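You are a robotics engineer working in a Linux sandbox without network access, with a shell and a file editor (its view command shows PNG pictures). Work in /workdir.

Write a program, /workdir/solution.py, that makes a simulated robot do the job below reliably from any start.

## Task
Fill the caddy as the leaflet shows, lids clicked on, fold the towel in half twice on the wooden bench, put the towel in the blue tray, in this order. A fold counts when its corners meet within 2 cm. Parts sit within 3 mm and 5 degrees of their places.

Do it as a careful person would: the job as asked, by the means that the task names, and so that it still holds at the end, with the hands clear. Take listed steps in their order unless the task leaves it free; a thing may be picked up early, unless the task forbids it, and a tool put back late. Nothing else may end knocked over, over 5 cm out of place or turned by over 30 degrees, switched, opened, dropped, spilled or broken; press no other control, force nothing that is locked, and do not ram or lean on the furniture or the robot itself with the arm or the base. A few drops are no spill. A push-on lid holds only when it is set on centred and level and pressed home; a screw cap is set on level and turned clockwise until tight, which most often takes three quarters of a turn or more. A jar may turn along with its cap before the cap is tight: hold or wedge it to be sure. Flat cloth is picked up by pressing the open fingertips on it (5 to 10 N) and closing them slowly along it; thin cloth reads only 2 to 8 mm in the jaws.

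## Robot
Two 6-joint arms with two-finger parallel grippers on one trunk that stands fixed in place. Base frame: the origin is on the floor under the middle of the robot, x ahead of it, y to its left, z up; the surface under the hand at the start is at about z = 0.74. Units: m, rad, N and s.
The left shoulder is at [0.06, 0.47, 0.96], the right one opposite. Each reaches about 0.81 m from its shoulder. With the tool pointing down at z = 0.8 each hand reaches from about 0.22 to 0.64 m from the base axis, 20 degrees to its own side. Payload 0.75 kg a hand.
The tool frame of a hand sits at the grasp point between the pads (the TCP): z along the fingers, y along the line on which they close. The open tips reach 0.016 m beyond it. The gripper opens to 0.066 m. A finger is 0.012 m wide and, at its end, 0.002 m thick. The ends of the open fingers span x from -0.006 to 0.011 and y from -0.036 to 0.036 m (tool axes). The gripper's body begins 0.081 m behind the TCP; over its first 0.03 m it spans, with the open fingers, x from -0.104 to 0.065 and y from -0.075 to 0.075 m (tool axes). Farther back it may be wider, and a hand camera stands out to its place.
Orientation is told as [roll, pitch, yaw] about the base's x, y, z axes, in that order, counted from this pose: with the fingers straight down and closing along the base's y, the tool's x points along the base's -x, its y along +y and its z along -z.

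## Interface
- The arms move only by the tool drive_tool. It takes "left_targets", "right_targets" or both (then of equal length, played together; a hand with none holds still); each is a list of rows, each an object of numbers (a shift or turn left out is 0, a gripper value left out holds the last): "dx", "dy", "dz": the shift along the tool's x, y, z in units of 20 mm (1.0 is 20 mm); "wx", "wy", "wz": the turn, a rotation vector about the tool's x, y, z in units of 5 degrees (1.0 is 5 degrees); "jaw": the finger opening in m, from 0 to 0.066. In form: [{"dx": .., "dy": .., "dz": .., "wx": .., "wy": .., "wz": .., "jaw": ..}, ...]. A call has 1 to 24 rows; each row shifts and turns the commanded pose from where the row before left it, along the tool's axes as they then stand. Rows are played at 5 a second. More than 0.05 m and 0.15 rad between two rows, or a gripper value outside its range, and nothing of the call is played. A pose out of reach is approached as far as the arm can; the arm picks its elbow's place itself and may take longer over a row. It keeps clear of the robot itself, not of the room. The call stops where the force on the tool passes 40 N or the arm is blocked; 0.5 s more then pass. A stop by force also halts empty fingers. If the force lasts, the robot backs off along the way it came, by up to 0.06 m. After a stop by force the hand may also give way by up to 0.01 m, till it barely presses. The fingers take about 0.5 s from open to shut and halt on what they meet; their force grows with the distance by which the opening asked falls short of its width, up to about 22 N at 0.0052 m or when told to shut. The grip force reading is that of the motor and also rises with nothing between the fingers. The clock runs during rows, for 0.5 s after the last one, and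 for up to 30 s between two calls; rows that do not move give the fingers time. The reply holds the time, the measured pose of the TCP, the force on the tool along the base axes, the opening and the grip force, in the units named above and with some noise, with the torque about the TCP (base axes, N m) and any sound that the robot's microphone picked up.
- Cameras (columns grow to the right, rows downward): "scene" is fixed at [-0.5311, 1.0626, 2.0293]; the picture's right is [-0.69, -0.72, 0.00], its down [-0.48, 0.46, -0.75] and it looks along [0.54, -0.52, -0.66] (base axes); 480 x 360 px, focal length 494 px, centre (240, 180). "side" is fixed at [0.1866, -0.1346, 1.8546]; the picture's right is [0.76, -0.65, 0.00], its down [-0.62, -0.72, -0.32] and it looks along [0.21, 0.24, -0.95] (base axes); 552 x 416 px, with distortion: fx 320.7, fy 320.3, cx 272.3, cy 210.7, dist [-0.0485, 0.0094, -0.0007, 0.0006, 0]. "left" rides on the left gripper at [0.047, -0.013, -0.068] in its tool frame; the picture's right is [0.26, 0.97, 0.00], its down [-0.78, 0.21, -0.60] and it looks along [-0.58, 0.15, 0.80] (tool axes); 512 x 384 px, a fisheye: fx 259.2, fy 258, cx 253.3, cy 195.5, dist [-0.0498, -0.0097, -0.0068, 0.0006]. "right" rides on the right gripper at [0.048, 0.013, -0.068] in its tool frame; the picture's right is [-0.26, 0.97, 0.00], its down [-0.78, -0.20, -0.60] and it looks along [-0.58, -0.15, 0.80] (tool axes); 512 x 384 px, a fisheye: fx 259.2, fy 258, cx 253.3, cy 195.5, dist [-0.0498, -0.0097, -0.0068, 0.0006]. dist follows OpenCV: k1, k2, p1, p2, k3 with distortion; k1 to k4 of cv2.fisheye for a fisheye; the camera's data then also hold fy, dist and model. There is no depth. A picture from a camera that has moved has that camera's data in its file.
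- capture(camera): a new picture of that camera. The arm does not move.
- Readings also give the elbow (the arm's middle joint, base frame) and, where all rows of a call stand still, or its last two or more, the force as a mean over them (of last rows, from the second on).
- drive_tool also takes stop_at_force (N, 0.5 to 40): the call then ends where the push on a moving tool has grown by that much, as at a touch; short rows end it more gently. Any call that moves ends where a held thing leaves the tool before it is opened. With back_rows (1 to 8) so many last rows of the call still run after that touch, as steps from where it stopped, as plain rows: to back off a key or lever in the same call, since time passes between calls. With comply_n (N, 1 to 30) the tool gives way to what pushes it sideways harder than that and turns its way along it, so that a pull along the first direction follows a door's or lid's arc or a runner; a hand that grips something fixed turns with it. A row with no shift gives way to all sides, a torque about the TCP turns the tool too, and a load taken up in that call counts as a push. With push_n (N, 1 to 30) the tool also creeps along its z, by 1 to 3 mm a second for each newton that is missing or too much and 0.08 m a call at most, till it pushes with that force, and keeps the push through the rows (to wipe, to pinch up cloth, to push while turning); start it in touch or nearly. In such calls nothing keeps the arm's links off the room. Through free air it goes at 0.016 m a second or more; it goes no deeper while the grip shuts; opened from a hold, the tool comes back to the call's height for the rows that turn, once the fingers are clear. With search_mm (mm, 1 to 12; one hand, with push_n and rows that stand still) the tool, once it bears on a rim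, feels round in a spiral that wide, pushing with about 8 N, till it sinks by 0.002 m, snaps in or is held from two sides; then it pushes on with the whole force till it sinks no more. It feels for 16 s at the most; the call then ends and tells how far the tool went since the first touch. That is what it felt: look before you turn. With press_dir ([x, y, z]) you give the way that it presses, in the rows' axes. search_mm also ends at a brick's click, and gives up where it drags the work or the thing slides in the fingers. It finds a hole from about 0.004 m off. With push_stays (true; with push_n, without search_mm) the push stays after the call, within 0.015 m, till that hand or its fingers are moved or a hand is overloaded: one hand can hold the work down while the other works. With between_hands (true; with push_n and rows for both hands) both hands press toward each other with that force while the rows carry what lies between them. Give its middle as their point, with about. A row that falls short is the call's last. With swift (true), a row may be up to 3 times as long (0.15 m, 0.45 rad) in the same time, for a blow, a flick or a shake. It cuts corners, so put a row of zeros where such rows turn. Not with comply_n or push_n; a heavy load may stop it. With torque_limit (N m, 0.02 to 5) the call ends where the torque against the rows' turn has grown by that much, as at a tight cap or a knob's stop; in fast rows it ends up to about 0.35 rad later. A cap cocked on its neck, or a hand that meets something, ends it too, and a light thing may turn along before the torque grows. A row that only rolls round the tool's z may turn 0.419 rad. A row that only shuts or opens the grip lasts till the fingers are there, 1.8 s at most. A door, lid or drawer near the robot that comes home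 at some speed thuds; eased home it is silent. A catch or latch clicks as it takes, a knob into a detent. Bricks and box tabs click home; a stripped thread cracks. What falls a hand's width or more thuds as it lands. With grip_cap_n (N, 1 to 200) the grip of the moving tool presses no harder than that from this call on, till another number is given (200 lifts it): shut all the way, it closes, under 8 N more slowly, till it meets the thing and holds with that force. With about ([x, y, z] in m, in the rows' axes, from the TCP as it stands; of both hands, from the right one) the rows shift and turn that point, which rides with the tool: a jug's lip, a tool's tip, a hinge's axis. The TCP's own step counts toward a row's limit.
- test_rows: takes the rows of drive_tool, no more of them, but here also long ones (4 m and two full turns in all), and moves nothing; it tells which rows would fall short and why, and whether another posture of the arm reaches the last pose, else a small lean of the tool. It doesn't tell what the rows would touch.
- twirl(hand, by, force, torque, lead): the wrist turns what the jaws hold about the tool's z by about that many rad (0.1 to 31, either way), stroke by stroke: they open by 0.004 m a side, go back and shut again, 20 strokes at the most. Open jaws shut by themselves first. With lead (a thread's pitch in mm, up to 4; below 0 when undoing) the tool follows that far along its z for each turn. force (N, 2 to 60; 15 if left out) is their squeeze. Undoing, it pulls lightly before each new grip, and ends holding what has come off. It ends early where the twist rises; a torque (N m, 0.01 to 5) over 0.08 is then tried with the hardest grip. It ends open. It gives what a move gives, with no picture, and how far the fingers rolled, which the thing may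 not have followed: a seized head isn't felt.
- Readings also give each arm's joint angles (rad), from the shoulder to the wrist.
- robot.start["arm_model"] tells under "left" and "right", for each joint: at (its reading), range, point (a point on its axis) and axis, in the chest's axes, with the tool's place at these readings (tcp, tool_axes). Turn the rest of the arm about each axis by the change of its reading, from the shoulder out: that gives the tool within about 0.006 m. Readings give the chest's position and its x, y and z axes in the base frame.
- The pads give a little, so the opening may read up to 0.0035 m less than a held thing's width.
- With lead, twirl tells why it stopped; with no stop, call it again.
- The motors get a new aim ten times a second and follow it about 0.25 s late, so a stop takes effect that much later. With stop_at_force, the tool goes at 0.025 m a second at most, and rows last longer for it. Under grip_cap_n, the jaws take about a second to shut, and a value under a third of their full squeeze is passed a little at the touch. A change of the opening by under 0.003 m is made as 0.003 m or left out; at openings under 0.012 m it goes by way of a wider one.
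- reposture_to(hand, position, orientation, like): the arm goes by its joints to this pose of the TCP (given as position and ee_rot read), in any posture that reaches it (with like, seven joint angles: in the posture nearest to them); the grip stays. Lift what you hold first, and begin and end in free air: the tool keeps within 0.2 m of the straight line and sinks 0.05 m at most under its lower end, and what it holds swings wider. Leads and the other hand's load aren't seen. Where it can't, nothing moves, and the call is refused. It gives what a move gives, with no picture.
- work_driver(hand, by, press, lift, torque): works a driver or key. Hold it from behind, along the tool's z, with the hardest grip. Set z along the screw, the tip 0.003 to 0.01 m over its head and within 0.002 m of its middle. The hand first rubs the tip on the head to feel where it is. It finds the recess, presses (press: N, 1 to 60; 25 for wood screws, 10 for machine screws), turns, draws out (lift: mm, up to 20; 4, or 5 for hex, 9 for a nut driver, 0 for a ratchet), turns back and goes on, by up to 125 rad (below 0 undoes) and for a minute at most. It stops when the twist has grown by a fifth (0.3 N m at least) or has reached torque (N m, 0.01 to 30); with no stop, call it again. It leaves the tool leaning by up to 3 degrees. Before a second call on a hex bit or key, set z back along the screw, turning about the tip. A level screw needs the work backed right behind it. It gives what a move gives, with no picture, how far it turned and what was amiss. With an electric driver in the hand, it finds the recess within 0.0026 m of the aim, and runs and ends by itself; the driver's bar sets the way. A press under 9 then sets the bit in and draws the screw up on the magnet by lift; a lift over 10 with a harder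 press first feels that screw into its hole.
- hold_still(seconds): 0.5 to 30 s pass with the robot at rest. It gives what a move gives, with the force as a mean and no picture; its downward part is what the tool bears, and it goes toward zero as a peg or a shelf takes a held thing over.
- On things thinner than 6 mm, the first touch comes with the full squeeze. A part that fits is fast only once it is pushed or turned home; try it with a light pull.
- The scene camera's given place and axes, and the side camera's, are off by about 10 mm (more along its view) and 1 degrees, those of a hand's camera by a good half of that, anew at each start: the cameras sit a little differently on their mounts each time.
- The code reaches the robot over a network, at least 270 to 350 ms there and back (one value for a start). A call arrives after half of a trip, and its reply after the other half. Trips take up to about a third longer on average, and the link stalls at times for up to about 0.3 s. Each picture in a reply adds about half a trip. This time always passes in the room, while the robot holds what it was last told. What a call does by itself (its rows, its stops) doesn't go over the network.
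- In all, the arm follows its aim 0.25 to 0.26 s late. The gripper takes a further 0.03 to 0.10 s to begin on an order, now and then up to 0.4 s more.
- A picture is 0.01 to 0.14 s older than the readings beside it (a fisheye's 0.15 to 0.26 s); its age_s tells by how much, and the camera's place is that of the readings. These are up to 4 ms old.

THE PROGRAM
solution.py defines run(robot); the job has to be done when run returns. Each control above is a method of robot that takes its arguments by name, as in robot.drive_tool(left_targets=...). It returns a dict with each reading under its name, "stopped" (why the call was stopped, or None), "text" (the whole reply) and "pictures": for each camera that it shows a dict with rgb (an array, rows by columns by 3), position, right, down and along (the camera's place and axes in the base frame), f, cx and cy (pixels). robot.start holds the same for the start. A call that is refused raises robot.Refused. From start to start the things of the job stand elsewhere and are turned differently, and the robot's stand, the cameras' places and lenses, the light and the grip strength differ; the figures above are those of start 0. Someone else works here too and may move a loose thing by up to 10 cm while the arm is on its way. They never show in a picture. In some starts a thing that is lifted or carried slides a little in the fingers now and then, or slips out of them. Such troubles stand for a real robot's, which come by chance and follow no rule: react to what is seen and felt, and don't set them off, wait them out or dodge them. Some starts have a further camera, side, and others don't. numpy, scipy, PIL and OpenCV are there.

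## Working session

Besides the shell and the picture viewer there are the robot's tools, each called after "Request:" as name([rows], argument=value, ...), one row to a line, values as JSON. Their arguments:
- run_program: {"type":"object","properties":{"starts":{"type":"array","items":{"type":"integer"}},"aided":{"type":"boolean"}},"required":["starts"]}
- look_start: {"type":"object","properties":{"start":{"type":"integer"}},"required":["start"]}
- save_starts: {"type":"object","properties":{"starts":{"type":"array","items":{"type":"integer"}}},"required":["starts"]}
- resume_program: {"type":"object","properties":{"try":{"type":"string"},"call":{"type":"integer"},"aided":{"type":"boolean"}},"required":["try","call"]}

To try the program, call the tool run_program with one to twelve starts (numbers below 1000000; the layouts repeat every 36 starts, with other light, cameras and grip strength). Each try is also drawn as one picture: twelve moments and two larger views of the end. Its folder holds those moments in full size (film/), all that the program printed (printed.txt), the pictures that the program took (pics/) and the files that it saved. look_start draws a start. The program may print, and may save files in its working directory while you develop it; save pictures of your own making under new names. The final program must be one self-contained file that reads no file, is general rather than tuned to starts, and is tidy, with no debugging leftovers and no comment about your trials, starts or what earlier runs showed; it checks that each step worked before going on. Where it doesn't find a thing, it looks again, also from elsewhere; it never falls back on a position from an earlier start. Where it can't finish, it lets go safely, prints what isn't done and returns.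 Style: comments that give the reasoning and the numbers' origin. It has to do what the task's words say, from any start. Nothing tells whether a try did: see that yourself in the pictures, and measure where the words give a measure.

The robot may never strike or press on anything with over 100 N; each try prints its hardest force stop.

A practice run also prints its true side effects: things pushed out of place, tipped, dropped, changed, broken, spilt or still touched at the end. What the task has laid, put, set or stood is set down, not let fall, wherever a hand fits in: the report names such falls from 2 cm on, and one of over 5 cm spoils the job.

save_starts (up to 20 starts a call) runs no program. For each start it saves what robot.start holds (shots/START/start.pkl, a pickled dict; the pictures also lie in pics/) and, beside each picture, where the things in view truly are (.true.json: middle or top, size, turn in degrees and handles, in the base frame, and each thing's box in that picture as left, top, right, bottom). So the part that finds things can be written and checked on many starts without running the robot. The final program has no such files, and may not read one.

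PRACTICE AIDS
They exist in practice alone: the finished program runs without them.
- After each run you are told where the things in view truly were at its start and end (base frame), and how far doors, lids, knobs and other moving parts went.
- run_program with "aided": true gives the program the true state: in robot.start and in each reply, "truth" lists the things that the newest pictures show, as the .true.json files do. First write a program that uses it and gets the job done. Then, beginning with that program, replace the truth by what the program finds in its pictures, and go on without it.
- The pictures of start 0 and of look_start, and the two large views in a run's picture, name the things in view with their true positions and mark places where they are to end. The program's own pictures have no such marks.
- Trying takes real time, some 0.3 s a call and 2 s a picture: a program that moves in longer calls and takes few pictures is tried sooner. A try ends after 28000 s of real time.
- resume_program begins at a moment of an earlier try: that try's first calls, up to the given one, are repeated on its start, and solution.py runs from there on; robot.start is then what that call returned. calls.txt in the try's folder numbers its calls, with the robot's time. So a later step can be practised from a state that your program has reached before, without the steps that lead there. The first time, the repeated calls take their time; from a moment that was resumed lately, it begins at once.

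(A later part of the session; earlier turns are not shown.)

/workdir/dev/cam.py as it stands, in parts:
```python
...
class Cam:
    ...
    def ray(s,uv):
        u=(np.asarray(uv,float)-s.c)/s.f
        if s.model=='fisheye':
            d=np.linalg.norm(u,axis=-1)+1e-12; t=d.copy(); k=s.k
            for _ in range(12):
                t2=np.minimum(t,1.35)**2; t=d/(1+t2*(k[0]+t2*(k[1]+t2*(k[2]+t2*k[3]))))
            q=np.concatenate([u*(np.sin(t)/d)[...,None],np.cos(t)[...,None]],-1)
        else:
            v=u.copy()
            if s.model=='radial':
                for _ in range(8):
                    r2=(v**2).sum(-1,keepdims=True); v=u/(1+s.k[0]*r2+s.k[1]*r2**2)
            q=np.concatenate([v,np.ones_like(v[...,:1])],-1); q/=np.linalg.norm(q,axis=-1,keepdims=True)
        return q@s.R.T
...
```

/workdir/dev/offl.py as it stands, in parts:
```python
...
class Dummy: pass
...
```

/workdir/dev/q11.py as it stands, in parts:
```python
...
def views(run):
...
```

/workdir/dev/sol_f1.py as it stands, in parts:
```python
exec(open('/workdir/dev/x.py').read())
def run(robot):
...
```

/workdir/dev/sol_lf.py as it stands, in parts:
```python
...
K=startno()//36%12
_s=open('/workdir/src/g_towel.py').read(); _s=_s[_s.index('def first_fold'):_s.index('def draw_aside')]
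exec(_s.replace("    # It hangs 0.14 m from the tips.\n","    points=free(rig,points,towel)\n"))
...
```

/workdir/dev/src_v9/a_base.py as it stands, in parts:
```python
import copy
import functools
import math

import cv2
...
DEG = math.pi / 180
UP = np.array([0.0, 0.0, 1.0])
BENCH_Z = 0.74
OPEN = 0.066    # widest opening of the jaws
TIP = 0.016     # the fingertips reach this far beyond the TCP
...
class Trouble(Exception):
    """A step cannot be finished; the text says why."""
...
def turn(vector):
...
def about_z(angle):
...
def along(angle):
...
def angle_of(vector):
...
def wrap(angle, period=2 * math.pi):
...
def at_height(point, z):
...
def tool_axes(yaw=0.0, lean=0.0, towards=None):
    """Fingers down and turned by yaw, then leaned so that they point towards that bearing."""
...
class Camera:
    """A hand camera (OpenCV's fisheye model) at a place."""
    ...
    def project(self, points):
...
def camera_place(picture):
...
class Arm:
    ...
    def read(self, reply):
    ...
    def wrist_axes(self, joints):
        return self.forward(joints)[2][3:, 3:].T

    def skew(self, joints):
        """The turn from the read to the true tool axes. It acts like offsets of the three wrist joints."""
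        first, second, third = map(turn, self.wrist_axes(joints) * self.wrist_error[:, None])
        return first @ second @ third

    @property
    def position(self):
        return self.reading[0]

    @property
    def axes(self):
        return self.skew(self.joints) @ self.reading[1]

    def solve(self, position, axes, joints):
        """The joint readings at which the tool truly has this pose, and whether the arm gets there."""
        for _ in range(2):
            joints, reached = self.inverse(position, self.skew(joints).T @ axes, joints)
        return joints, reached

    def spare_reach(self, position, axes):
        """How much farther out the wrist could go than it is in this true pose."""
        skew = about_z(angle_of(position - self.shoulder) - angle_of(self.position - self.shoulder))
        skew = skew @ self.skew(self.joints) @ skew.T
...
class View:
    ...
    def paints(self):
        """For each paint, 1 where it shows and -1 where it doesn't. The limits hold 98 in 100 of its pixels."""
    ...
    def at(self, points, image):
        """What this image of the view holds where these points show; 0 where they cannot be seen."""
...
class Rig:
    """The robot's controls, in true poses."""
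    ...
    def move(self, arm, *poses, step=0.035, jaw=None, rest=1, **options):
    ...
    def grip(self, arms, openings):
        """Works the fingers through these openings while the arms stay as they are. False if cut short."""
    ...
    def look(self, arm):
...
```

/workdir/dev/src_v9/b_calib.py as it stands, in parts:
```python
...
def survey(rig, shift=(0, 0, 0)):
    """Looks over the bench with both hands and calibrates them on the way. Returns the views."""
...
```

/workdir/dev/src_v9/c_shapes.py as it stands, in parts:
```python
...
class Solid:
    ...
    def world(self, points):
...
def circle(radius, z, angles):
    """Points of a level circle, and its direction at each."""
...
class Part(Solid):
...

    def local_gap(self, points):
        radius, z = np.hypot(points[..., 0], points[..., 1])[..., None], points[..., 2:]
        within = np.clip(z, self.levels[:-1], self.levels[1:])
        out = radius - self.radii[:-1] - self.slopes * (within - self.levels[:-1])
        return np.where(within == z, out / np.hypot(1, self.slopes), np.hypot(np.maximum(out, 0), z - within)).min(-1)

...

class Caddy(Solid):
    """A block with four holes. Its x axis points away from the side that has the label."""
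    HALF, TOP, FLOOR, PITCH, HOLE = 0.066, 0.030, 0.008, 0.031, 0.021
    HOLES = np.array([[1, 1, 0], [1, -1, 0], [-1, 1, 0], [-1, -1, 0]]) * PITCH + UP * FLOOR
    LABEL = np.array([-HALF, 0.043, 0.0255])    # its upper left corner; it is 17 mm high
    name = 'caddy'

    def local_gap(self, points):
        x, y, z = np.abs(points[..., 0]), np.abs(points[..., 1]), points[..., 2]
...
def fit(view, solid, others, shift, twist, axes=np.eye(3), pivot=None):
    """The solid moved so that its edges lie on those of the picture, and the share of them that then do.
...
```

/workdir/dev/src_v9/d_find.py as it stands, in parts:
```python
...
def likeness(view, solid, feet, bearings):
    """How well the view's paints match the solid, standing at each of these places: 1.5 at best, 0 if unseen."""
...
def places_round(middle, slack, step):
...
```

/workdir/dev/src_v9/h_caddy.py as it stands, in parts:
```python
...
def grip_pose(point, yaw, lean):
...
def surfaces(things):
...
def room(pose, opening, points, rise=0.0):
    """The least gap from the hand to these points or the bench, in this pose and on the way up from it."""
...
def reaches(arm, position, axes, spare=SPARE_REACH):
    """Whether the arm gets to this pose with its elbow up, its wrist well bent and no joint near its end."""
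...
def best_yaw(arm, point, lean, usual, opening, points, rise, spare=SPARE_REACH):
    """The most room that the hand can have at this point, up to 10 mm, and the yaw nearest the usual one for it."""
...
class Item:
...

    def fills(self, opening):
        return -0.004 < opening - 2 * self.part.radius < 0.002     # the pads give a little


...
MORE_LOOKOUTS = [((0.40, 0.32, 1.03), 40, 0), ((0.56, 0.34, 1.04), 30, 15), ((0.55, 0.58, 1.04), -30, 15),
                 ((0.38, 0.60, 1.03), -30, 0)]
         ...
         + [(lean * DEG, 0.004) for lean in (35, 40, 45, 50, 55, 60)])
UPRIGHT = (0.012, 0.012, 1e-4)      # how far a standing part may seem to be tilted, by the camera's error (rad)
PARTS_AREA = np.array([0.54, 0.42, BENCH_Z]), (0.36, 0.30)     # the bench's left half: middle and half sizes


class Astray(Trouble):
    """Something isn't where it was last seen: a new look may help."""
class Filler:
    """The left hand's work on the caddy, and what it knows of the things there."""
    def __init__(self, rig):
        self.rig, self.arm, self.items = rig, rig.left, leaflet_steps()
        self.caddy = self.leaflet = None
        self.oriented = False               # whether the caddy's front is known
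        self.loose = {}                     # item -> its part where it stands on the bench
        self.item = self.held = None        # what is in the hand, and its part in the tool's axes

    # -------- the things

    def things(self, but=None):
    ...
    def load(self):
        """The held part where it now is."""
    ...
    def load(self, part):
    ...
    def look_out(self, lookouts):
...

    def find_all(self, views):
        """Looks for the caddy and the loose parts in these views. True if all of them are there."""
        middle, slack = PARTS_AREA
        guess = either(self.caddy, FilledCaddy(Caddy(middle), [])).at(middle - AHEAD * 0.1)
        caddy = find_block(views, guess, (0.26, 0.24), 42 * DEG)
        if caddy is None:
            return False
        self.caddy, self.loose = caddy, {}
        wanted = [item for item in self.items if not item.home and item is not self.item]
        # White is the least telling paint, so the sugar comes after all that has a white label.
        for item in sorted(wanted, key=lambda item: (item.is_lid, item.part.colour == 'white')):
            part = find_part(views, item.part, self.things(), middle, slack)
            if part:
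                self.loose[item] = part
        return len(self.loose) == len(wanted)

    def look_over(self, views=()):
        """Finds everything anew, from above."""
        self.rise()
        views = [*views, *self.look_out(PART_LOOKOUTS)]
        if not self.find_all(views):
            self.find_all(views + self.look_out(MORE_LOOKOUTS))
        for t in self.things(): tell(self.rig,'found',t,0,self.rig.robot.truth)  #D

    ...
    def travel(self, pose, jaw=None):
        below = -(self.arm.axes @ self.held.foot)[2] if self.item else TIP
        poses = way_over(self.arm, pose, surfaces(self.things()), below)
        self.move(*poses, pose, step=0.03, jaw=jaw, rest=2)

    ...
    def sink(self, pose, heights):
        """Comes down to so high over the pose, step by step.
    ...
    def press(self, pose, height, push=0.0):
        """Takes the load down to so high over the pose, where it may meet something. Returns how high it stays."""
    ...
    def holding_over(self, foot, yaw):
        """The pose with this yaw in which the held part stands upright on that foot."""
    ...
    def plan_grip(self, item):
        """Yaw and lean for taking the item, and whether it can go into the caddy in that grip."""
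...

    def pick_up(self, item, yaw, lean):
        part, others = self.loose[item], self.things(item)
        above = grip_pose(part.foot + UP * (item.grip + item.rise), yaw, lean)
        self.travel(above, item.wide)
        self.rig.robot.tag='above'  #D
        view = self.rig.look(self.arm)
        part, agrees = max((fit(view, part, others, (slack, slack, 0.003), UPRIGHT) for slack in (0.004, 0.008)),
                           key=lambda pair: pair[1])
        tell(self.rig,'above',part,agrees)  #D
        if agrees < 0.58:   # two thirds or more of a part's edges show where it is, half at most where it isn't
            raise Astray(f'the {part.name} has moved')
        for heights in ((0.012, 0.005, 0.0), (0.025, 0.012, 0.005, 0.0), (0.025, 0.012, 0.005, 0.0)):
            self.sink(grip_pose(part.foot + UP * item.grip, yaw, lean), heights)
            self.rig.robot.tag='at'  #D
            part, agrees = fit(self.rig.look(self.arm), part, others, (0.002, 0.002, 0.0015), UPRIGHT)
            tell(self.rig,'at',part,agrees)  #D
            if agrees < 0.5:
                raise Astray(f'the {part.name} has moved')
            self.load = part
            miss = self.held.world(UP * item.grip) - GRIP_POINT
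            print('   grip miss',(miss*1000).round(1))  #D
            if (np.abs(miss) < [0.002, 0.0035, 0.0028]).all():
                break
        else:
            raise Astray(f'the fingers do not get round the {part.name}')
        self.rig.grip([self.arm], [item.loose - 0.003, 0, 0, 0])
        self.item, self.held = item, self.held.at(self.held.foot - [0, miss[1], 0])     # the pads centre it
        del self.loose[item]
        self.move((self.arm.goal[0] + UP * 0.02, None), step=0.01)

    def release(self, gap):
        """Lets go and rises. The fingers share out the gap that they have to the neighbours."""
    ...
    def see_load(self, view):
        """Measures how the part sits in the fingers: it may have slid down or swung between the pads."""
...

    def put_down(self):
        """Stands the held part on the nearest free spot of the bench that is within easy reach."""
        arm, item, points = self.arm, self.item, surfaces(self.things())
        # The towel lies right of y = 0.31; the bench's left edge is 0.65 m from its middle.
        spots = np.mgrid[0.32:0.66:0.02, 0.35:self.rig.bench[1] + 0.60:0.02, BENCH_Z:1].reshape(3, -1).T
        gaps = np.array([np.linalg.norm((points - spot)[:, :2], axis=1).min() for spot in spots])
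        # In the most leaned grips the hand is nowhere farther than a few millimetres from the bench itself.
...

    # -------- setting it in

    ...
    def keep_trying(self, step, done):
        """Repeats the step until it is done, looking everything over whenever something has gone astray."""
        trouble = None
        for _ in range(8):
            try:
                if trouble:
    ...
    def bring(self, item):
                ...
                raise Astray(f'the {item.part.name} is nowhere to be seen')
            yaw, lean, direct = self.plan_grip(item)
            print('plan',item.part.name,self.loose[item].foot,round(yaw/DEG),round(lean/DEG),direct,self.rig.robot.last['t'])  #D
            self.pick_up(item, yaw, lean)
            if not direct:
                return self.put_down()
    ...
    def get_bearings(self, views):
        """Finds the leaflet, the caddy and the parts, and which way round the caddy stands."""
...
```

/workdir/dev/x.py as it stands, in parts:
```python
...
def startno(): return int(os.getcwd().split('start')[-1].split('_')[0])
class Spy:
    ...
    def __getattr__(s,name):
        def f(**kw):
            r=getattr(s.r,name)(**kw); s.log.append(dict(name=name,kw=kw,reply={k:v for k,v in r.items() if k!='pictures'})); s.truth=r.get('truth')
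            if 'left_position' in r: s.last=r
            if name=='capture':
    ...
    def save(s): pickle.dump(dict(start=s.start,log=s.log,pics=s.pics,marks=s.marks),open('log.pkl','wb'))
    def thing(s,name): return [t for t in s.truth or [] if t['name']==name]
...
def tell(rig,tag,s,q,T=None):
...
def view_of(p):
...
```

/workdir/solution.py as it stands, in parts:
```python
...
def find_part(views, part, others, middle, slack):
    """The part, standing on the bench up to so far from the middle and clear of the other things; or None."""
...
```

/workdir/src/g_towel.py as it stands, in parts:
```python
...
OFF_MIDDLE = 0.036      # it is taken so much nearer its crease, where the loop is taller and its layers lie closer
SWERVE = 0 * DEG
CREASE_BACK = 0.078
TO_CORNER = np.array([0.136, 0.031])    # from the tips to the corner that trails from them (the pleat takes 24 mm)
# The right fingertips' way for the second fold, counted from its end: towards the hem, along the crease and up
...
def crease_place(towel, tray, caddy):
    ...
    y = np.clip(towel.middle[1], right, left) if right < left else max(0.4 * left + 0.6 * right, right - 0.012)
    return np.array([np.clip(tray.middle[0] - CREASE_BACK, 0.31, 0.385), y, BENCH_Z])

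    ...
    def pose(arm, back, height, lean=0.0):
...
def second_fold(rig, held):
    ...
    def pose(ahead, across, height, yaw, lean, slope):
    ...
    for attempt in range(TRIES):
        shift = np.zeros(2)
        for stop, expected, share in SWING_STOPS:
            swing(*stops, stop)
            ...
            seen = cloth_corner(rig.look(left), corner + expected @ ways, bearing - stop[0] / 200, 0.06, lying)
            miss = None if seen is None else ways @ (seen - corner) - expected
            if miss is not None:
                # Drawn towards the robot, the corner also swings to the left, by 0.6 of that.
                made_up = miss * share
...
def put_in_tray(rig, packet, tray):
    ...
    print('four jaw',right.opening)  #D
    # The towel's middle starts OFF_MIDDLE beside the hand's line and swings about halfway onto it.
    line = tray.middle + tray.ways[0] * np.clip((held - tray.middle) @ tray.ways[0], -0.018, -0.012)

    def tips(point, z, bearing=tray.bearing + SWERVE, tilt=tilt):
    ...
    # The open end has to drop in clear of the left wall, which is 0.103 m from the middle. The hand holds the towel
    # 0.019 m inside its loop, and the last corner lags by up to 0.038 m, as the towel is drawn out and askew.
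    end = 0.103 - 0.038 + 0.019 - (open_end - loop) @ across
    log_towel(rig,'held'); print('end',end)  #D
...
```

```bash
cd /workdir && python - <<'E'
import pickle,glob,numpy as np,cv2
ims=[]
for s in (2132,2133,2137,2141,2140,2142,2094,2102):
    L=pickle.load(open(sorted(glob.glob(f'/workdir/runs/*start{s}'))[-1]+'/log.pkl','rb'))
    p=[p for p in L['pics'] if p['cam']=='right'][-1]
    ims.append(cv2.putText(p['rgb'][0:260,106:406,::-1].copy(),str(s),(5,15),0,0.5,(0,255,255),1))
cv2.imwrite('view/strip.png',np.vstack([np.hstack(ims[:4]),np.hstack(ims[4:])]))
E
```

```text
(no output)
```

View /workdir/view/strip.png

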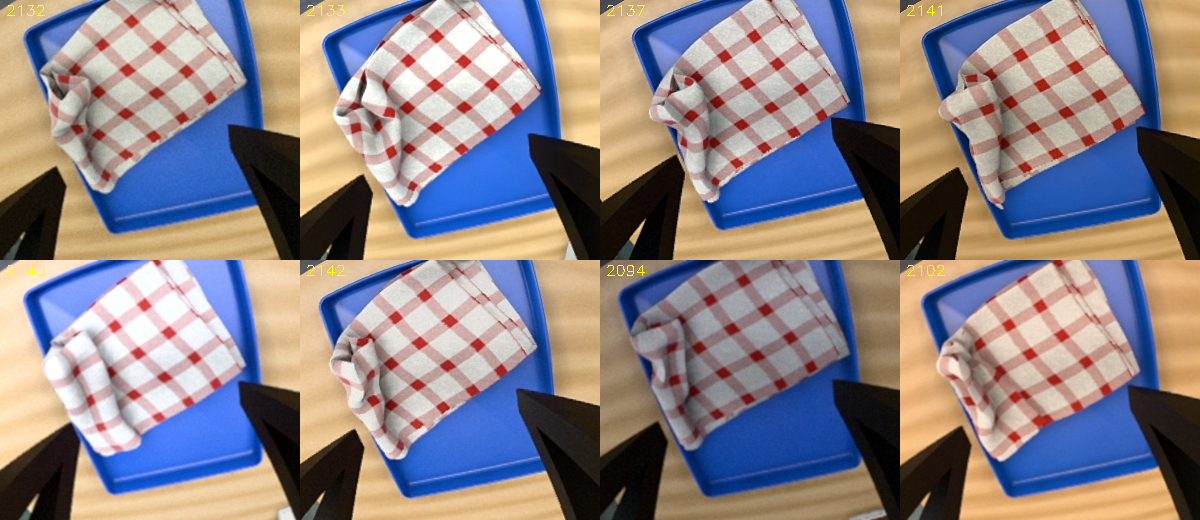

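```bash
cd /workdir && ls runs/098_start2132/film | tr '\n' ' '; python - <<'E'
import glob,numpy as np,cv2
ims=[]
for s in (2132,2133,2137,2141,2142,2094):
    d=sorted(glob.glob(f'/workdir/runs/*start{s}'))[-1]
    im=cv2.imread(d+'/film.png')[600:1000,53:586]
    b=(im[...,0].astype(int)-im[...,2]>90)&(im[...,1]<130); b=cv2.morphologyEx(b.astype(np.uint8),cv2.MORPH_OPEN,np.ones((5,5)))
    f=cv2.imread(sorted(glob.glob(d+'/film/*'))[-1]); b=(f[...,0].astype(int)-f[...,2]>80); b=cv2.morphologyEx(b.astype(np.uint8),cv2.MORPH_OPEN,np.ones((5,5)))
    n,l,st,c=cv2.connectedComponentsWithStats(b); x,y=c[1+np.argmax(st[1:,4])].astype(int)
    f=np.pad(f,((80,80),(80,80),(0,0))); ims.append(cv2.putText(cv2.resize(f[y+20:y+150,x:x+150],(300,260),interpolation=cv2.INTER_CUBIC),str(s),(5,15),0,0.5,(0,255,255),1))
cv2.imwrite('view/strip.png',np.vstack([np.hstack(ims[:3]),np.hstack(ims[3:])]))
E
```

```text
00_0s.png 01_12s.png 02_34s.png 03_54s.png 04_65s.png 05_77s.png 06_96s.png 07_111s.png 08_125s.png 09_139s.png 10_168s.png 11_178s.png 
```

View /workdir/view/strip.png

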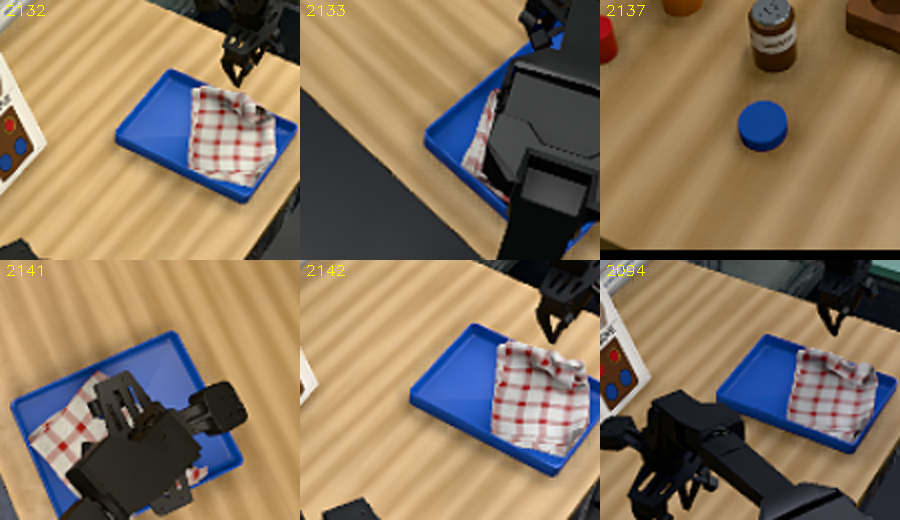

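```bash
cd /workdir && python - <<'E'
s=open('src/g_towel.py').read()
s=s.replace("""SWERVE = 0 * DEG
CREASE_BACK = 0.078
""","""SWERVE = 20 * DEG       # drawn by that point, it swings round by about so much, until its middle trails the hand
""")
s=s.replace("np.clip(tray.middle[0] - CREASE_BACK, 0.31, 0.385)","np.clip(tray.middle[0] - 0.068, 0.31, 0.38)")
s=s.replace("""    # The towel's middle starts OFF_MIDDLE beside the hand's line and swings about halfway onto it.
    line = tray.middle + tray.ways[0] * np.clip((held - tray.middle) @ tray.ways[0], -0.018, -0.012)
""","""    # The hand turns along with the towel, or it would hold the top layer back while the others swing round.
    line = tray.middle - tray.ways[0] * 0.004
""")
s=s.replace("lags by up to 0.038 m","lags by up to 0.045 m").replace("end = 0.103 - 0.038 + 0.019","end = 0.103 - 0.045 + 0.019")
s=s.replace("""        shift = np.zeros(2)
        for stop,""","""        shift, miss = np.zeros(2), None
        for stop,""")
s=s.replace("""            miss = None if seen is None else ways @ (seen - corner) - expected
            if miss is not None:
""","""            if seen is not None:    # it doesn't show once it is over the lying half; then the stop before counts
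                miss = ways @ (seen - corner) - expected
""")
open('src/g_towel.py','w').write(s)
E
grep -n "seen is not None" -A7 src/g_towel.py | head -24; cat > /tmp/a.py <<'E'
exec(open('/workdir/dev/x.py').read())
L=pickle.load(open('/workdir/runs/032_start34/log.pkl','rb'))
ims=[]
P=[p for p in L['pics'] if p['tag']=='above']
for p in P[-6:]:
    v=view_of(p); T=[t for t in p['truth'] if 'lid' in t['name']]; t=min(T,key=lambda t:np.linalg.norm(np.array(t['centre'])-v.reading[0]))
    x,y=v.camera.project(np.array(t['centre'])).astype(int)
    ims.append(cv2.putText(cv2.resize(p['rgb'][y-65:y+65,x-65:x+65,::-1].copy(),(195,195)),str(t['tilt']),(5,15),0,0.5,(0,0,0),1))
cv2.imwrite('/workdir/view/strip.png',np.hstack(ims))
E
python /tmp/a.py
```

```text
223:            if seen is not None:    # it doesn't show once it is over the lying half; then the stop before counts
224-                miss = ways @ (seen - corner) - expected
225-                # Drawn towards the robot, the corner also swings to the left, by 0.6 of that.
226-                made_up = miss * share
227-                shift += np.clip([-made_up[0], -made_up[1] - 0.6 * made_up[0]], (-0.015, -0.008), (0.015, 0.025))
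228:            print('seen',seen is not None and (((seen-C[:2].mean(0))[:2]*1000).round(),(miss*1000).round()),(shift*1000).round())  #D
229-        # Cloth cannot be pushed back, and a wrinkle in the hem drops out only when it is lifted again.
230-        true = miss is not None and abs(miss[0]) < 0.028 and -0.035 < miss[1] + 0.6 * miss[0] < 0.018
231-        if true or attempt == TRIES - 1:
232-            break
233-        stops = SWING[:1:-1] + SWING[1:]
234-    # The tips stay high until they are there, or they would drag the lying half along.
235-    for height in (28, 15):Traceback (most recent call last):
  File "/tmp/a.py", line 6, in <module>
    v=view_of(p); T=[t for t in p['truth'] if 'lid' in t['name']]; t=min(T,key=lambda t:np.linalg.norm(np.array(t['centre'])-v.reading[0]))
  File "<string>", line 50, in view_of
KeyError: 'view'
```

View /workdir/view/strip.png

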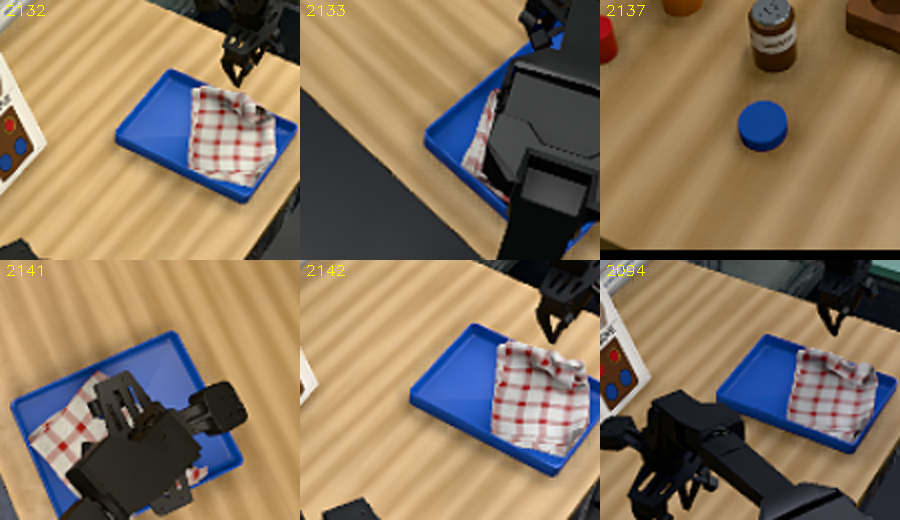

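```bash
cd /workdir && cat > /tmp/a.py <<'E'
exec(open('/workdir/dev/x.py').read())
L=pickle.load(open('/workdir/runs/032_start34/log.pkl','rb'))
ims=[]
P=[p for p in L['pics'] if p['tag']=='above']
for p in P[-6:]:
    pos,ax=camera_place(p); cam=Camera(p,pos,ax); T=[t for t in p['truth'] if 'lid' in t['name']]; t=min(T,key=lambda t:np.linalg.norm(np.array(t['centre'])-p['reading']['left_position']))
    x,y=cam.project(np.array(t['centre'])).astype(int)
    ims.append(cv2.putText(cv2.resize(np.pad(p['rgb'],((80,80),(80,80),(0,0)))[y:y+160,x:x+160,::-1].copy(),(200,200)),str(t['tilt']),(5,15),0,0.5,(0,0,0),1))
cv2.imwrite('/workdir/view/strip.png',np.hstack(ims))
E
python /tmp/a.py
```

```text
(no output)
```

View /workdir/view/strip.png

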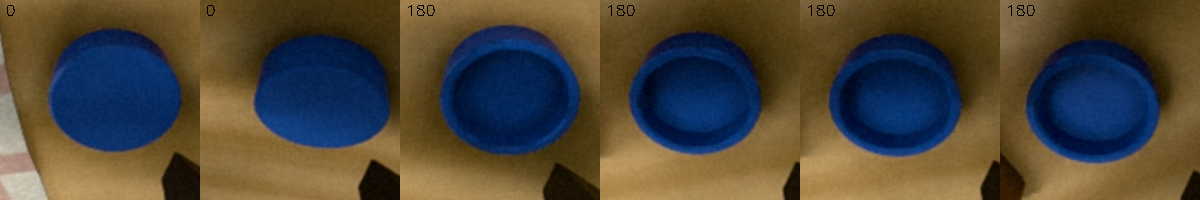

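```bash
cd /workdir && python - <<'E'
s=open('src/c_shapes.py').read()
s=s.replace('''    def local_gap(self, points):
        radius, z = np.hypot''','''    @property
    def lies(self):
        return abs(self.axes[2, 2]) < 0.7

    def reversed(self):
        """The part in the same place, with its foot and top changed round."""
        return self.at(self.world(UP * self.height), self.axes * [1, -1, -1])

    def local_gap(self, points):
        radius, z = np.hypot''',1)
s=s.replace('''class Caddy(Solid):''','''class Toppled(Solid):
    """A part on its side, for the search: its top points along x, and the origin is under a point of its body."""

    def __init__(self, part):
        super().__init__([0, 0, BENCH_Z])
        self.part, self.anchor = part, min(part.height / 2, 0.02)

    def as_part(self):
        return self.part.at(self.world([-self.anchor, 0, self.part.radius]), self.axes @ turn([0, 90 * DEG, 0]))

    def marks(self):
        part, inside, outside = self.part, [], []
        for k in np.flatnonzero((np.diff(part.levels) > 0.009) & (part.radii[1:] > 0.01)):
            for x in np.linspace(part.levels[k], part.levels[k + 1], 7)[[1, 5]] - self.anchor:
                inside.append(([[x, part.radii[k] * math.sin(a), part.radius + part.radii[k] * math.cos(a)]
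                                for a in (-0.5, 0, 0.5)], part.paints[k]))
                outside.append(([[x, side * (part.radius + 0.01), part.radius] for side in (-1, 1)], part.paints[k]))
        outside.append(([[x - self.anchor, 0, part.radius] for x in (-0.015, part.height + 0.015)], part.colour))
        return [(np.array(points), paint, weight / len(marks))
                for marks, weight in ((inside, 1.0), (outside, -0.5)) for points, paint in marks]


class Caddy(Solid):''',1)
open('src/c_shapes.py','w').write(s)

s=open('src/d_find.py').read()
s+='''

def find_toppled(views, part, others, middle, slack):
    """The part, lying on its side up to so far from the middle; or None."""
    guess, feet = Toppled(part), places_round(at_height(middle, BENCH_Z), slack, 0.005)
    for other in others:
        feet = feet[other.gap(feet + UP * 0.01) > 0.003]
    feet = feet[np.any([view.at(feet + UP * part.radius, view.paints[part.colour]) > 0 for view in views], 0)]
    if not len(feet):
        return None
    bearings = np.arange(0, 360, 12) * DEG
    scores = np.array([[likeness(view, guess, feet, np.full(len(feet), bearing)) for bearing in bearings] for view in views])
    total = (np.sign(scores) * scores ** 2).sum(0)
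    fits = []
    for _ in range(4):
        k, best = np.unravel_index(np.argmax(total), total.shape)
        lying = guess.at(feet[best], about_z(bearings[k])).as_part()
        shown = [views[i] for i in np.argsort(scores[:, k, best])[::-1][:2] if scores[i, k, best] > 0.4]
        for either_way in (lying, lying.reversed()) * bool(shown):
            found, shares = zip(*(fit(view, either_way, others, (0.005, 0.005, 0.002), (0.01, 0.01, 0.12),
                                      pivot=lying.world(UP * part.height / 2)) for view in shown))
            fits.append((np.mean(shares), found[np.argmax(shares)]))
            print('    toppled?',part.name,feet[best],round(bearings[k]/DEG),scores[:,k,best].round(1),np.round(shares,2))  #D
        total[:, np.linalg.norm(feet - feet[best], axis=1) < 0.015] = -np.inf
    share, found = max(fits, key=lambda pair: pair[0], default=(0, None))
    return found if share > 0.55 else None


def shows_hollow(view, lid):
    """Whether the lid is upside down: its wall then shows darker inside the rim, where otherwise its top is even."""
    rim, within = (view.at(lid.world(circle(lid.radius - inset, lid.height, np.arange(36) * 10 * DEG)[0]), view.tint[..., 2])
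                   for inset in (0.0018, 0.005))
    print('    hollow',np.percentile(rim-within,[25,50,75]).round(3))  #D
    return np.median(rim - within) > 0.07
'''
open('src/d_find.py','w').write(s)

s=open('src/h_caddy.py').read()
s=s.replace('''    def fills(self, opening):''','''    def grip_point(self, part):
        return part.world(UP * self.grip) if part.lies else part.foot + UP * self.grip

    def fills(self, opening):''',1)
s=s.replace('''PARTS_AREA = np''','''# A quarter turn of the hand goes between these leans, in which its camera or its bracket is just clear of the bench.
FORWARD, BACKWARD = 50 * DEG, -40 * DEG
PARTS_AREA = np''',1)
s=s.replace('''        self.item = self.held = None        # what is in the hand, and its part in the tool's axes
''','''        self.item = self.held = None        # what is in the hand, and its part in the tool's axes
        self.fallen = set()                 # the names of parts that have slipped from it
''',1)
s=s.replace('''                self.loose[item] = part
        return len(self.loose) == len(wanted)
''','''                self.loose[item] = part
        for item in wanted:
            if item not in self.loose and (item.part.name in self.fallen or len(views) > len(MORE_LOOKOUTS) + 2):
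                part = find_toppled(views, item.part, self.things(), middle, slack)
                if part:
                    self.loose[item] = part
        return len(self.loose) == len(wanted)
''',1)
s=s.replace('''            self.item = self.held = None
            self.rig.grip([arm], [item.wide] * 3)
''','''            self.item = self.held = None
            self.fallen.add(item.part.name)
            self.rig.grip([arm], [item.wide] * 3)
''',1)
s=s.replace('''        below = -(self.arm.axes @ self.held.foot)[2] if self.item else TIP
''','''        below = max(-(surfaces([self.held]) @ axes[2]).min() for axes in (self.arm.axes, pose[1])) if self.item else TIP
''',1)
old=s[s.index("    def pick_up(self, item, yaw, lean):"):s.index("            self.load = part\n            miss =")]
new='''    def hover(self, item, yaw, lean):
        """Goes over the part and finds it exactly. Returns the view."""
        part = self.loose[item]
        self.travel(grip_pose(item.grip_point(part) + UP * item.rise, yaw, lean), item.wide)
        self.rig.robot.tag='above'  #D
        view = self.rig.look(self.arm)
        part, agrees = max((fit(view, part, self.things(item), (slack, slack, 0.003), LYING if part.lies else UPRIGHT)
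                            for slack in (0.004, 0.008)), key=lambda pair: pair[1])
        tell(self.rig,'above',part,agrees)  #D
        if agrees < 0.58:   # two thirds or more of a part's edges show where it is, half at most where it isn't
            raise Astray(f'the {part.name} has moved')
        self.loose[item] = part
        return view

    def pick_up(self, item, yaw, lean):
        """Comes down from over the part, takes it and lifts it."""
        part, others = self.loose[item], self.things(item)
        for heights in ((0.012, 0.005, 0.0), (0.025, 0.012, 0.005, 0.0), (0.025, 0.012, 0.005, 0.0)):
            if part.lies:
                yaw += wrap(angle_of(part.axes[:, 2]) - yaw, math.pi)
            self.sink(grip_pose(item.grip_point(part), yaw, lean), heights)
            self.rig.robot.tag='at'  #D
            part, agrees = fit(self.rig.look(self.arm), part, others, (0.002, 0.002, 0.0015), LYING if part.lies else UPRIGHT)
            tell(self.rig,'at',part,agrees)  #D
            if agrees < 0.5:
                raise Astray(f'the {part.name} has moved')
'''
s=s.replace(old,new,1)
s=s.replace('''by the camera's error (rad)
''','''by the camera's error (rad)
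LYING = (0.012, 0.012, 0.05)        # one on its side may also point another way
''',1)
old=s[s.index("    def put_down(self):"):s.index("    # -------- setting it in")]
new='''    def free_spots(self, near, points):
        """The spots of the bench within easy reach: first those that are near and well clear of the points."""
        # The towel lies right of y = 0.31; the bench's left edge is 0.65 m from its middle.
        spots = np.mgrid[0.32:0.66:0.02, 0.35:self.rig.bench[1] + 0.60:0.02, BENCH_Z:1].reshape(3, -1).T
        gaps = np.array([np.linalg.norm((points - spot)[:, :2], axis=1).min() for spot in spots])
        return spots[np.argsort(np.linalg.norm(spots - near, axis=1) + 8 * np.maximum(0.055 - gaps, 0))]

    def touch_down(self, pose):
        """Lowers the load onto the bench, whose height is known to some 5 mm only, and eases off."""
        self.sink(pose, (0.016, 0.010))
        for height in (0.004, 0.0, -0.004, -0.008):
            stays = self.press(pose, height)
            if stays > height + 0.0025:
                break
        load = self.load
        self.press(pose, stays)
        return load

    def put_down(self):
        """Stands the held part on a free spot."""
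        arm, item, points = self.arm, self.item, surfaces(self.things())
        # In the most leaned grips the hand is nowhere farther than a few millimetres from the bench itself.
        enough = min(0.006, room(grip_pose(UP * (BENCH_Z + item.grip), 0, self.lean), item.wide, points) - 0.001)
        for spot in self.free_spots(self.load.foot if self.lean > -10 * DEG else arm.shoulder, points):
            gap, yaw = best_yaw(arm, spot + UP * item.grip, self.lean, angle_of(spot - arm.shoulder), item.wide, points, 0.06)
            if gap > enough and self.stands_free(spot, points):
                break
        else:
            raise Trouble(f'there is no room to put the {item.part.name} down')
        print('park',spot,round(yaw/DEG),round(self.lean/DEG),gap)  #D
        self.travel(self.holding_over(spot + UP * 0.03, yaw))
        self.rig.robot.tag='park'  #D
        self.see_load(self.rig.look(arm))
        self.loose[item] = item.part.at(at_height(self.touch_down(self.holding_over(spot, yaw)).foot, BENCH_Z))
        self.release(gap)

    def stands_free(self, spot, points):
        return np.linalg.norm((points - spot)[:, :2], axis=1).min() > self.item.part.radius + 0.006

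    # -------- standing up a part that has fallen

    def grip_room(self, item, point, yaw, lean, points):
        """The room that the hand has in this grip; negative if the arm doesn't get there."""
        position, axes = grip_pose(point, yaw, lean)
        gap = room((position, axes), item.wide, points, 0.04)
        return gap if gap < 0.002 or all(reaches(self.arm, position + UP * z, axes, 0.006) for z in (0, 0.04)) else -1.0

    def lay_down(self, lean):
        """Lays the held part on its side, at a spot where the hand can take it again to stand it up."""
        arm, item, points = self.arm, self.item, surfaces(self.things())
        top = (tool_axes(0, lean) @ self.held.axes)[0, 2]     # positive if it will point ahead of the hand
        for spot, aside in itertools.product(self.free_spots(arm.shoulder, points), (0, -30, 30, -60, 60, -90, 90)):
            point, yaw = spot + UP * item.part.radius, angle_of(spot - arm.shoulder) + aside * DEG
            axis = spot + np.linspace(-item.grip, item.part.height - item.grip, 4)[:, None] * along(yaw) * top
            if (all(self.stands_free(place, points) for place in axis)
                    and all(self.grip_room(item, point, yaw, each, points) > 0.004
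                            for each in (BACKWARD if top > 0 else FORWARD, lean))):
                break
        else:
            raise Trouble(f'there is no room to turn the {item.part.name} over')
        print('lay',spot,round(yaw/DEG),round(lean/DEG),top)  #D
        position, axes = grip_pose(point, yaw, lean)
        self.travel((position + UP * 0.03, axes))
        self.loose[item] = self.touch_down((position, axes))
        self.release(0.008)

    def stand_up(self, item):
        """Takes a lying part with the fingers leaned towards its foot, and stands it up by a quarter turn of the hand.

        Where it lies badly for that, it is taken in any lean and first laid elsewhere.
        """
        part, points = self.loose[item], surfaces(self.things(item))
        top = angle_of(part.axes[:, 2])
        turning = [(top + math.pi, FORWARD), (top, BACKWARD)]
        shifting = [(yaw, lean * DEG) for lean in (15, 0, 30, -15, 45, -30) for yaw in (top, top + math.pi)]
        for yaw, lean in turning + shifting:
            if self.grip_room(item, item.grip_point(part), yaw, lean, points) > 0.003:
                break
        else:
            raise Trouble(f'the {part.name} has fallen where the hand cannot take it')
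        print('stand',part.name,part.foot,round(top/DEG),round(yaw/DEG),round(lean/DEG))  #D
        self.hover(item, yaw, lean)
        self.pick_up(item, yaw, lean)
        if (yaw, lean) in turning:
            self.put_down()
        else:
            self.lay_down(lean)

    def tip_over(self, item):
        """Lays a lid that is upside down on its side: the first half of the way to upright."""
        arm, point, points = self.arm, item.grip_point(self.loose[item]), surfaces(self.things(item))
        for lean in (FORWARD, BACKWARD):
            gap, yaw = best_yaw(arm, point, lean, angle_of(point - arm.shoulder), item.wide, points, item.rise, 0.006)
            if gap > 0.002:
                print('tip',round(yaw/DEG),round(lean/DEG),gap)  #D
                self.hover(item, yaw, lean)
                self.pick_up(item, yaw, lean)
                self.held = self.held.reversed()
                return self.lay_down(FORWARD + BACKWARD - lean)
        raise Trouble(f'the {item.part.name} is upside down where the hand cannot turn it')

'''
s=s.replace(old,new,1)
s=s.replace('''            yaw, lean, direct = self.plan_grip(item)
''','''            if self.loose[item].lies:
                return self.stand_up(item)
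            yaw, lean, direct = self.plan_grip(item)
''',1)
s=s.replace('''            self.pick_up(item, yaw, lean)
            if not direct:''','''            view = self.hover(item, yaw, lean)
            if item.is_lid: shows_hollow(view, self.loose[item])  #D
            if item.is_lid and item.part.name in self.fallen and shows_hollow(view, self.loose[item]):
                return self.tip_over(item)
            self.pick_up(item, yaw, lean)
            if not direct:''',1)
s=s.replace("        for _ in range(8):\n            try:","        for _ in range(12):\n            try:",1)
open('src/h_caddy.py','w').write(s)
s=open('src/a_base.py').read()
s=s.replace("import functools\n","import functools\nimport itertools\n",1)
open('src/a_base.py','w').write(s)
E
cat > dev/sol_drop.py <<'E'
exec(open('/workdir/dev/x.py').read())
import time
def run(robot):
    sp=Spy(robot)
    try:
        rig=Rig(sp); f=Filler(rig); f.get_bearings(survey(rig)); n=startno()
        item=f.items[[0,2,4,6,1,3,4,6,2,5,3,7][n%12]]
        yaw,lean,direct=f.plan_grip(item); f.hover(item,yaw,lean); f.pick_up(item,yaw,lean)
        foot=f.load.foot.copy(); pos,axes=f.arm.goal; rng=np.random.default_rng(n)
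        # test state: let it fall, tilted
        tilt=(60 if item.part.name=='shaker lid' else 35)*DEG
        yaw=angle_of(pos-f.arm.shoulder); to=pos+UP*rng.uniform(0.05,0.08)
        f.move((pos+UP*0.08,None),(to+UP*0.02,tool_axes(yaw,lean+(tilt if lean<30*DEG else -tilt))),(to,None))
        rig.grip([f.arm],[OPEN]*8); f.item=f.held=None; f.fallen.add(item.part.name)
        def state():
            sp.capture(camera='scene'); return [(t['centre'],t.get('tilt')) for t in sp.thing(item.part.name)]
        print('DROPPED',item.part.name,state())
        class Ok(Exception): pass
        def set_in(): raise Ok
        f.set_in=set_in
        t0=time.process_time()
        try:
            f.look_over()
            if item.is_lid:     # the one that fell
                same=[i for i in f.items if i.part.name==item.part.name]
                item=min(same,key=lambda i:np.linalg.norm(f.loose[i].foot-foot)-f.loose[i].lies if i in f.loose else -2)
            f.keep_trying(lambda:f.bring(item),lambda:False)
        except Ok: print('RESULT ok',item.part.name,state(),sp.last['t'],round(time.process_time()-t0))
        except Trouble as e: print('RESULT STOP',e,state(),sp.last['t'],round(time.process_time()-t0))
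    finally: sp.save()
E
sed -n 1,60p src/b_calib.py | grep -n "def \|bench" | head; grep -n "def survey" -A32 src/b_calib.py | cut -c1-150; python - <<'E'
import json,glob
print(open('/workdir/dev/offl.py').read()[:1200])
import pickle; L=pickle.load(open(glob.glob('/workdir/runs/098_start2132')[0]+'/log.pkl','rb')); m=L['start']['arm_model']['left']; print(m['range'],m['tcp'],m['point'])
E
```

```text
3:# ---------------------------------------------------------------- calibration on the bench's edges
5:# The bench top measures 0.68 by 1.30 m and stands square to the robot, its middle within 0.1 m of the place below.
11:def bench_edges(view):
12:    """For each edge of the bench that the view shows: its outward way and pixels along it."""
26:        # A straight edge and the camera span a plane. Try those through pairs of rim pixels: the bench's
47:def calibrate(views):
48:    """Finds each arm's wrist error from views of the bench's edges. Returns the bench's middle."""
52:            for outward, pixels in bench_edges(view) for ray in view.arm.mount.rays(pixels)]
59:    # The unknowns count in their expected sizes: the bench's place 0.1 m, wrist offsets 3 degrees,
98:def survey(rig, shift=(0, 0, 0)):
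99-    """Looks over the bench with both hands and calibrates them on the way. Returns the views."""
100-    views = []
101-    for place, yaw, lean in LOOKOUTS:
102-        poses = {arm: (np.add(place, shift) * [1, arm.side, 1], tool_axes(yaw * DEG * arm.side, lean * DEG))
103-                 for arm in rig.arms}
104-        for _ in range(2):
105-            rig.bend_elbows()
106-            if rig.play({arm: arm.path(pose, jaw=OPEN, rest=2) for arm, pose in poses.items()}):
107-                break
108-        rig.robot.tag='cal'  #D
109-        views += [rig.look(arm) for arm in rig.arms]
110-    rig.bench = calibrate(views)
111-    return views
# views from an unaided run's saved pictures
exec(open('/workdir/dev/x.py').read())
import json,resource,time
from PIL import Image
class Dummy: pass
def rss(): return resource.getrusage(resource.RUSAGE_SELF).ru_maxrss//1024
def pic(f):
    p=json.load(open(f[:-4]+'.json')); p['rgb']=np.array(Image.open(f).convert('RGB')); return p
def mkrig(start):
    r=Dummy(); r.start=pickle.load(open(f'/workdir/shots/{start}/start.pkl','rb')); r.truth=None; r.log=[]
    return Rig(r)
def mkview(rig,f,opening=0.066):
    arm=rig.left if 'left' in f else rig.right; p=pic(f); arm.read_camera(p); arm.opening=opening
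    position,axes=arm.reading; wrist=position-axes[:,2]*arm.hand_length-arm.shoulder; b=angle_of(wrist)
    arm.joints,ok=arm.inverse(position,axes,np.array([-b,0.4,1.4,0,1.2,wrap(yaw_of(axes)-b)]))
    return View(arm,p)

[[-3.05433, 3.05433], [-1.81514, 1.22173], [0.0, 0.0], [0.03491, 3.10669], [-3.05433, 3.05433], [-1.8326, 2.19911], [-3.05433, 3.05433]] [0.3899, 0.365, 0.123] [[0.06, 0.47, -0.048], [0.06, 0.47, 0.0], [0.06, 0.47, 0.0], [0.1087, 0.4545, 0.3016], [0.2987, 0.3938, 0.3157], [0.3938, 0.3634, 0.3228], [0.3917, 0.3642, 0.218]]
```

```bash
cd /workdir && python - <<'E'
s=open('src/h_caddy.py').read()
old=s[s.index("        for item in wanted:\n            if item not in self.loose and"):s.index("        return len(self.loose) == len(wanted)")]
s=s.replace(old,"",1)
s=s.replace('''    def find_all(self, views):
        """Looks for the caddy and the loose parts in these views. True if all of them are there."""''','''    def find_all(self, views, *finders):
        """Looks for the caddy and the loose parts in these views. True if all of them are there."""''',1)
s=s.replace('''        for item in sorted(wanted, key=lambda item: (item.is_lid, item.part.colour == 'white')):
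            part = find_part(views, item.part, self.things(), middle, slack)
            if part:
''','''        wanted.sort(key=lambda item: (item.is_lid, item.part.colour == 'white'))
        for find, item in itertools.product(finders, wanted):
            part = item not in self.loose and find(views, item.part, self.things(), middle, slack)
            if part:
''',1)
s=s.replace('''        if not self.find_all(views):
            self.find_all(views + self.look_out(MORE_LOOKOUTS))''','''        if not self.find_all(views, find_part):
            self.find_all(views + self.look_out(MORE_LOOKOUTS), find_part, find_toppled)''',1)
open('src/h_caddy.py','w').write(s)
E
cat > /tmp/a.py <<'E'
exec(open('/workdir/dev/offl.py').read())
L=pickle.load(open(glob.glob('/workdir/runs/098_start2132')[0]+'/log.pkl','rb'))
r=Dummy(); r.start=L['start']; r.truth=None; r.log=[]; r.test_rows=lambda **k:{'text':''}
rig=Rig(r); a=rig.left
for lean in (-40,50):
    for d in (0.26,0.3,0.35,0.4,0.45,0.5,0.55,0.6,0.7):
        print(lean,d,''.join('x' if all(reaches(a,*grip_pose(np.array([0.06+d,0.47,z]),y*DEG,lean*DEG),0.006) for z in (0.76,0.80)) else '.' for y in range(-165,181,15)))
print([round(room(grip_pose(UP*(BENCH_Z+h),0,l*DEG),0.058,np.zeros((0,3))),4) for h in (0.0115,0.015,0.02) for l in (50,-40)])
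E
python /tmp/a.py; cp dev/sol_drop.py solution.py
```

```text
-40 0.26 ....xxxxxxxxxxxxxxx.....
-40 0.3 ....xxxxxxxxxxxxxxx.....
-40 0.35 ....xxxxxxxxxxxxxxx.....
-40 0.4 ....xxxxxxxxxxxxxxx.....
-40 0.45 ...xxxxxxx...xxxxxxx....
-40 0.5 ...xxxxx.......xxxxx....
-40 0.55 ..xxxx...........xxxx...
-40 0.6 xxxxx.............xxxxx.
-40 0.7 x.....................x.
50 0.26 ..xxxxx.........xxxxx...
50 0.3 .xxxxxx.........xxxxxx..
50 0.35 .xxxxxx.........xxxxxx..
50 0.4 .xxxxxx.........xxxxxx..
50 0.45 ..xxxxx.........xxxxx...
50 0.5 ....xxx.........xxx.....
50 0.55 .....xx.........xx......
50 0.6 .......x.......x........
50 0.7 .........xx.xx..........
[np.float64(0.0077), np.float64(0.0109), np.float64(0.0112), np.float64(0.0144), np.float64(0.0162), np.float64(0.0194)]
```

```bash
cd /workdir && python - <<'E'
s=open('src/h_caddy.py').read()
s=s.replace('''        for spot, aside in itertools.product(self.free_spots(arm.shoulder, points), (0, -30, 30, -60, 60, -90, 90)):
''','''        asides = (90, -90, 105, -105, 75, -75, 125, -125, 40, -40, 0)   # the wrist can do both leans best sideways
        for spot, aside in itertools.product(self.free_spots(arm.shoulder, points), asides):
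''',1)
open('src/h_caddy.py','w').write(s)
E
```

```text
(no output)
```

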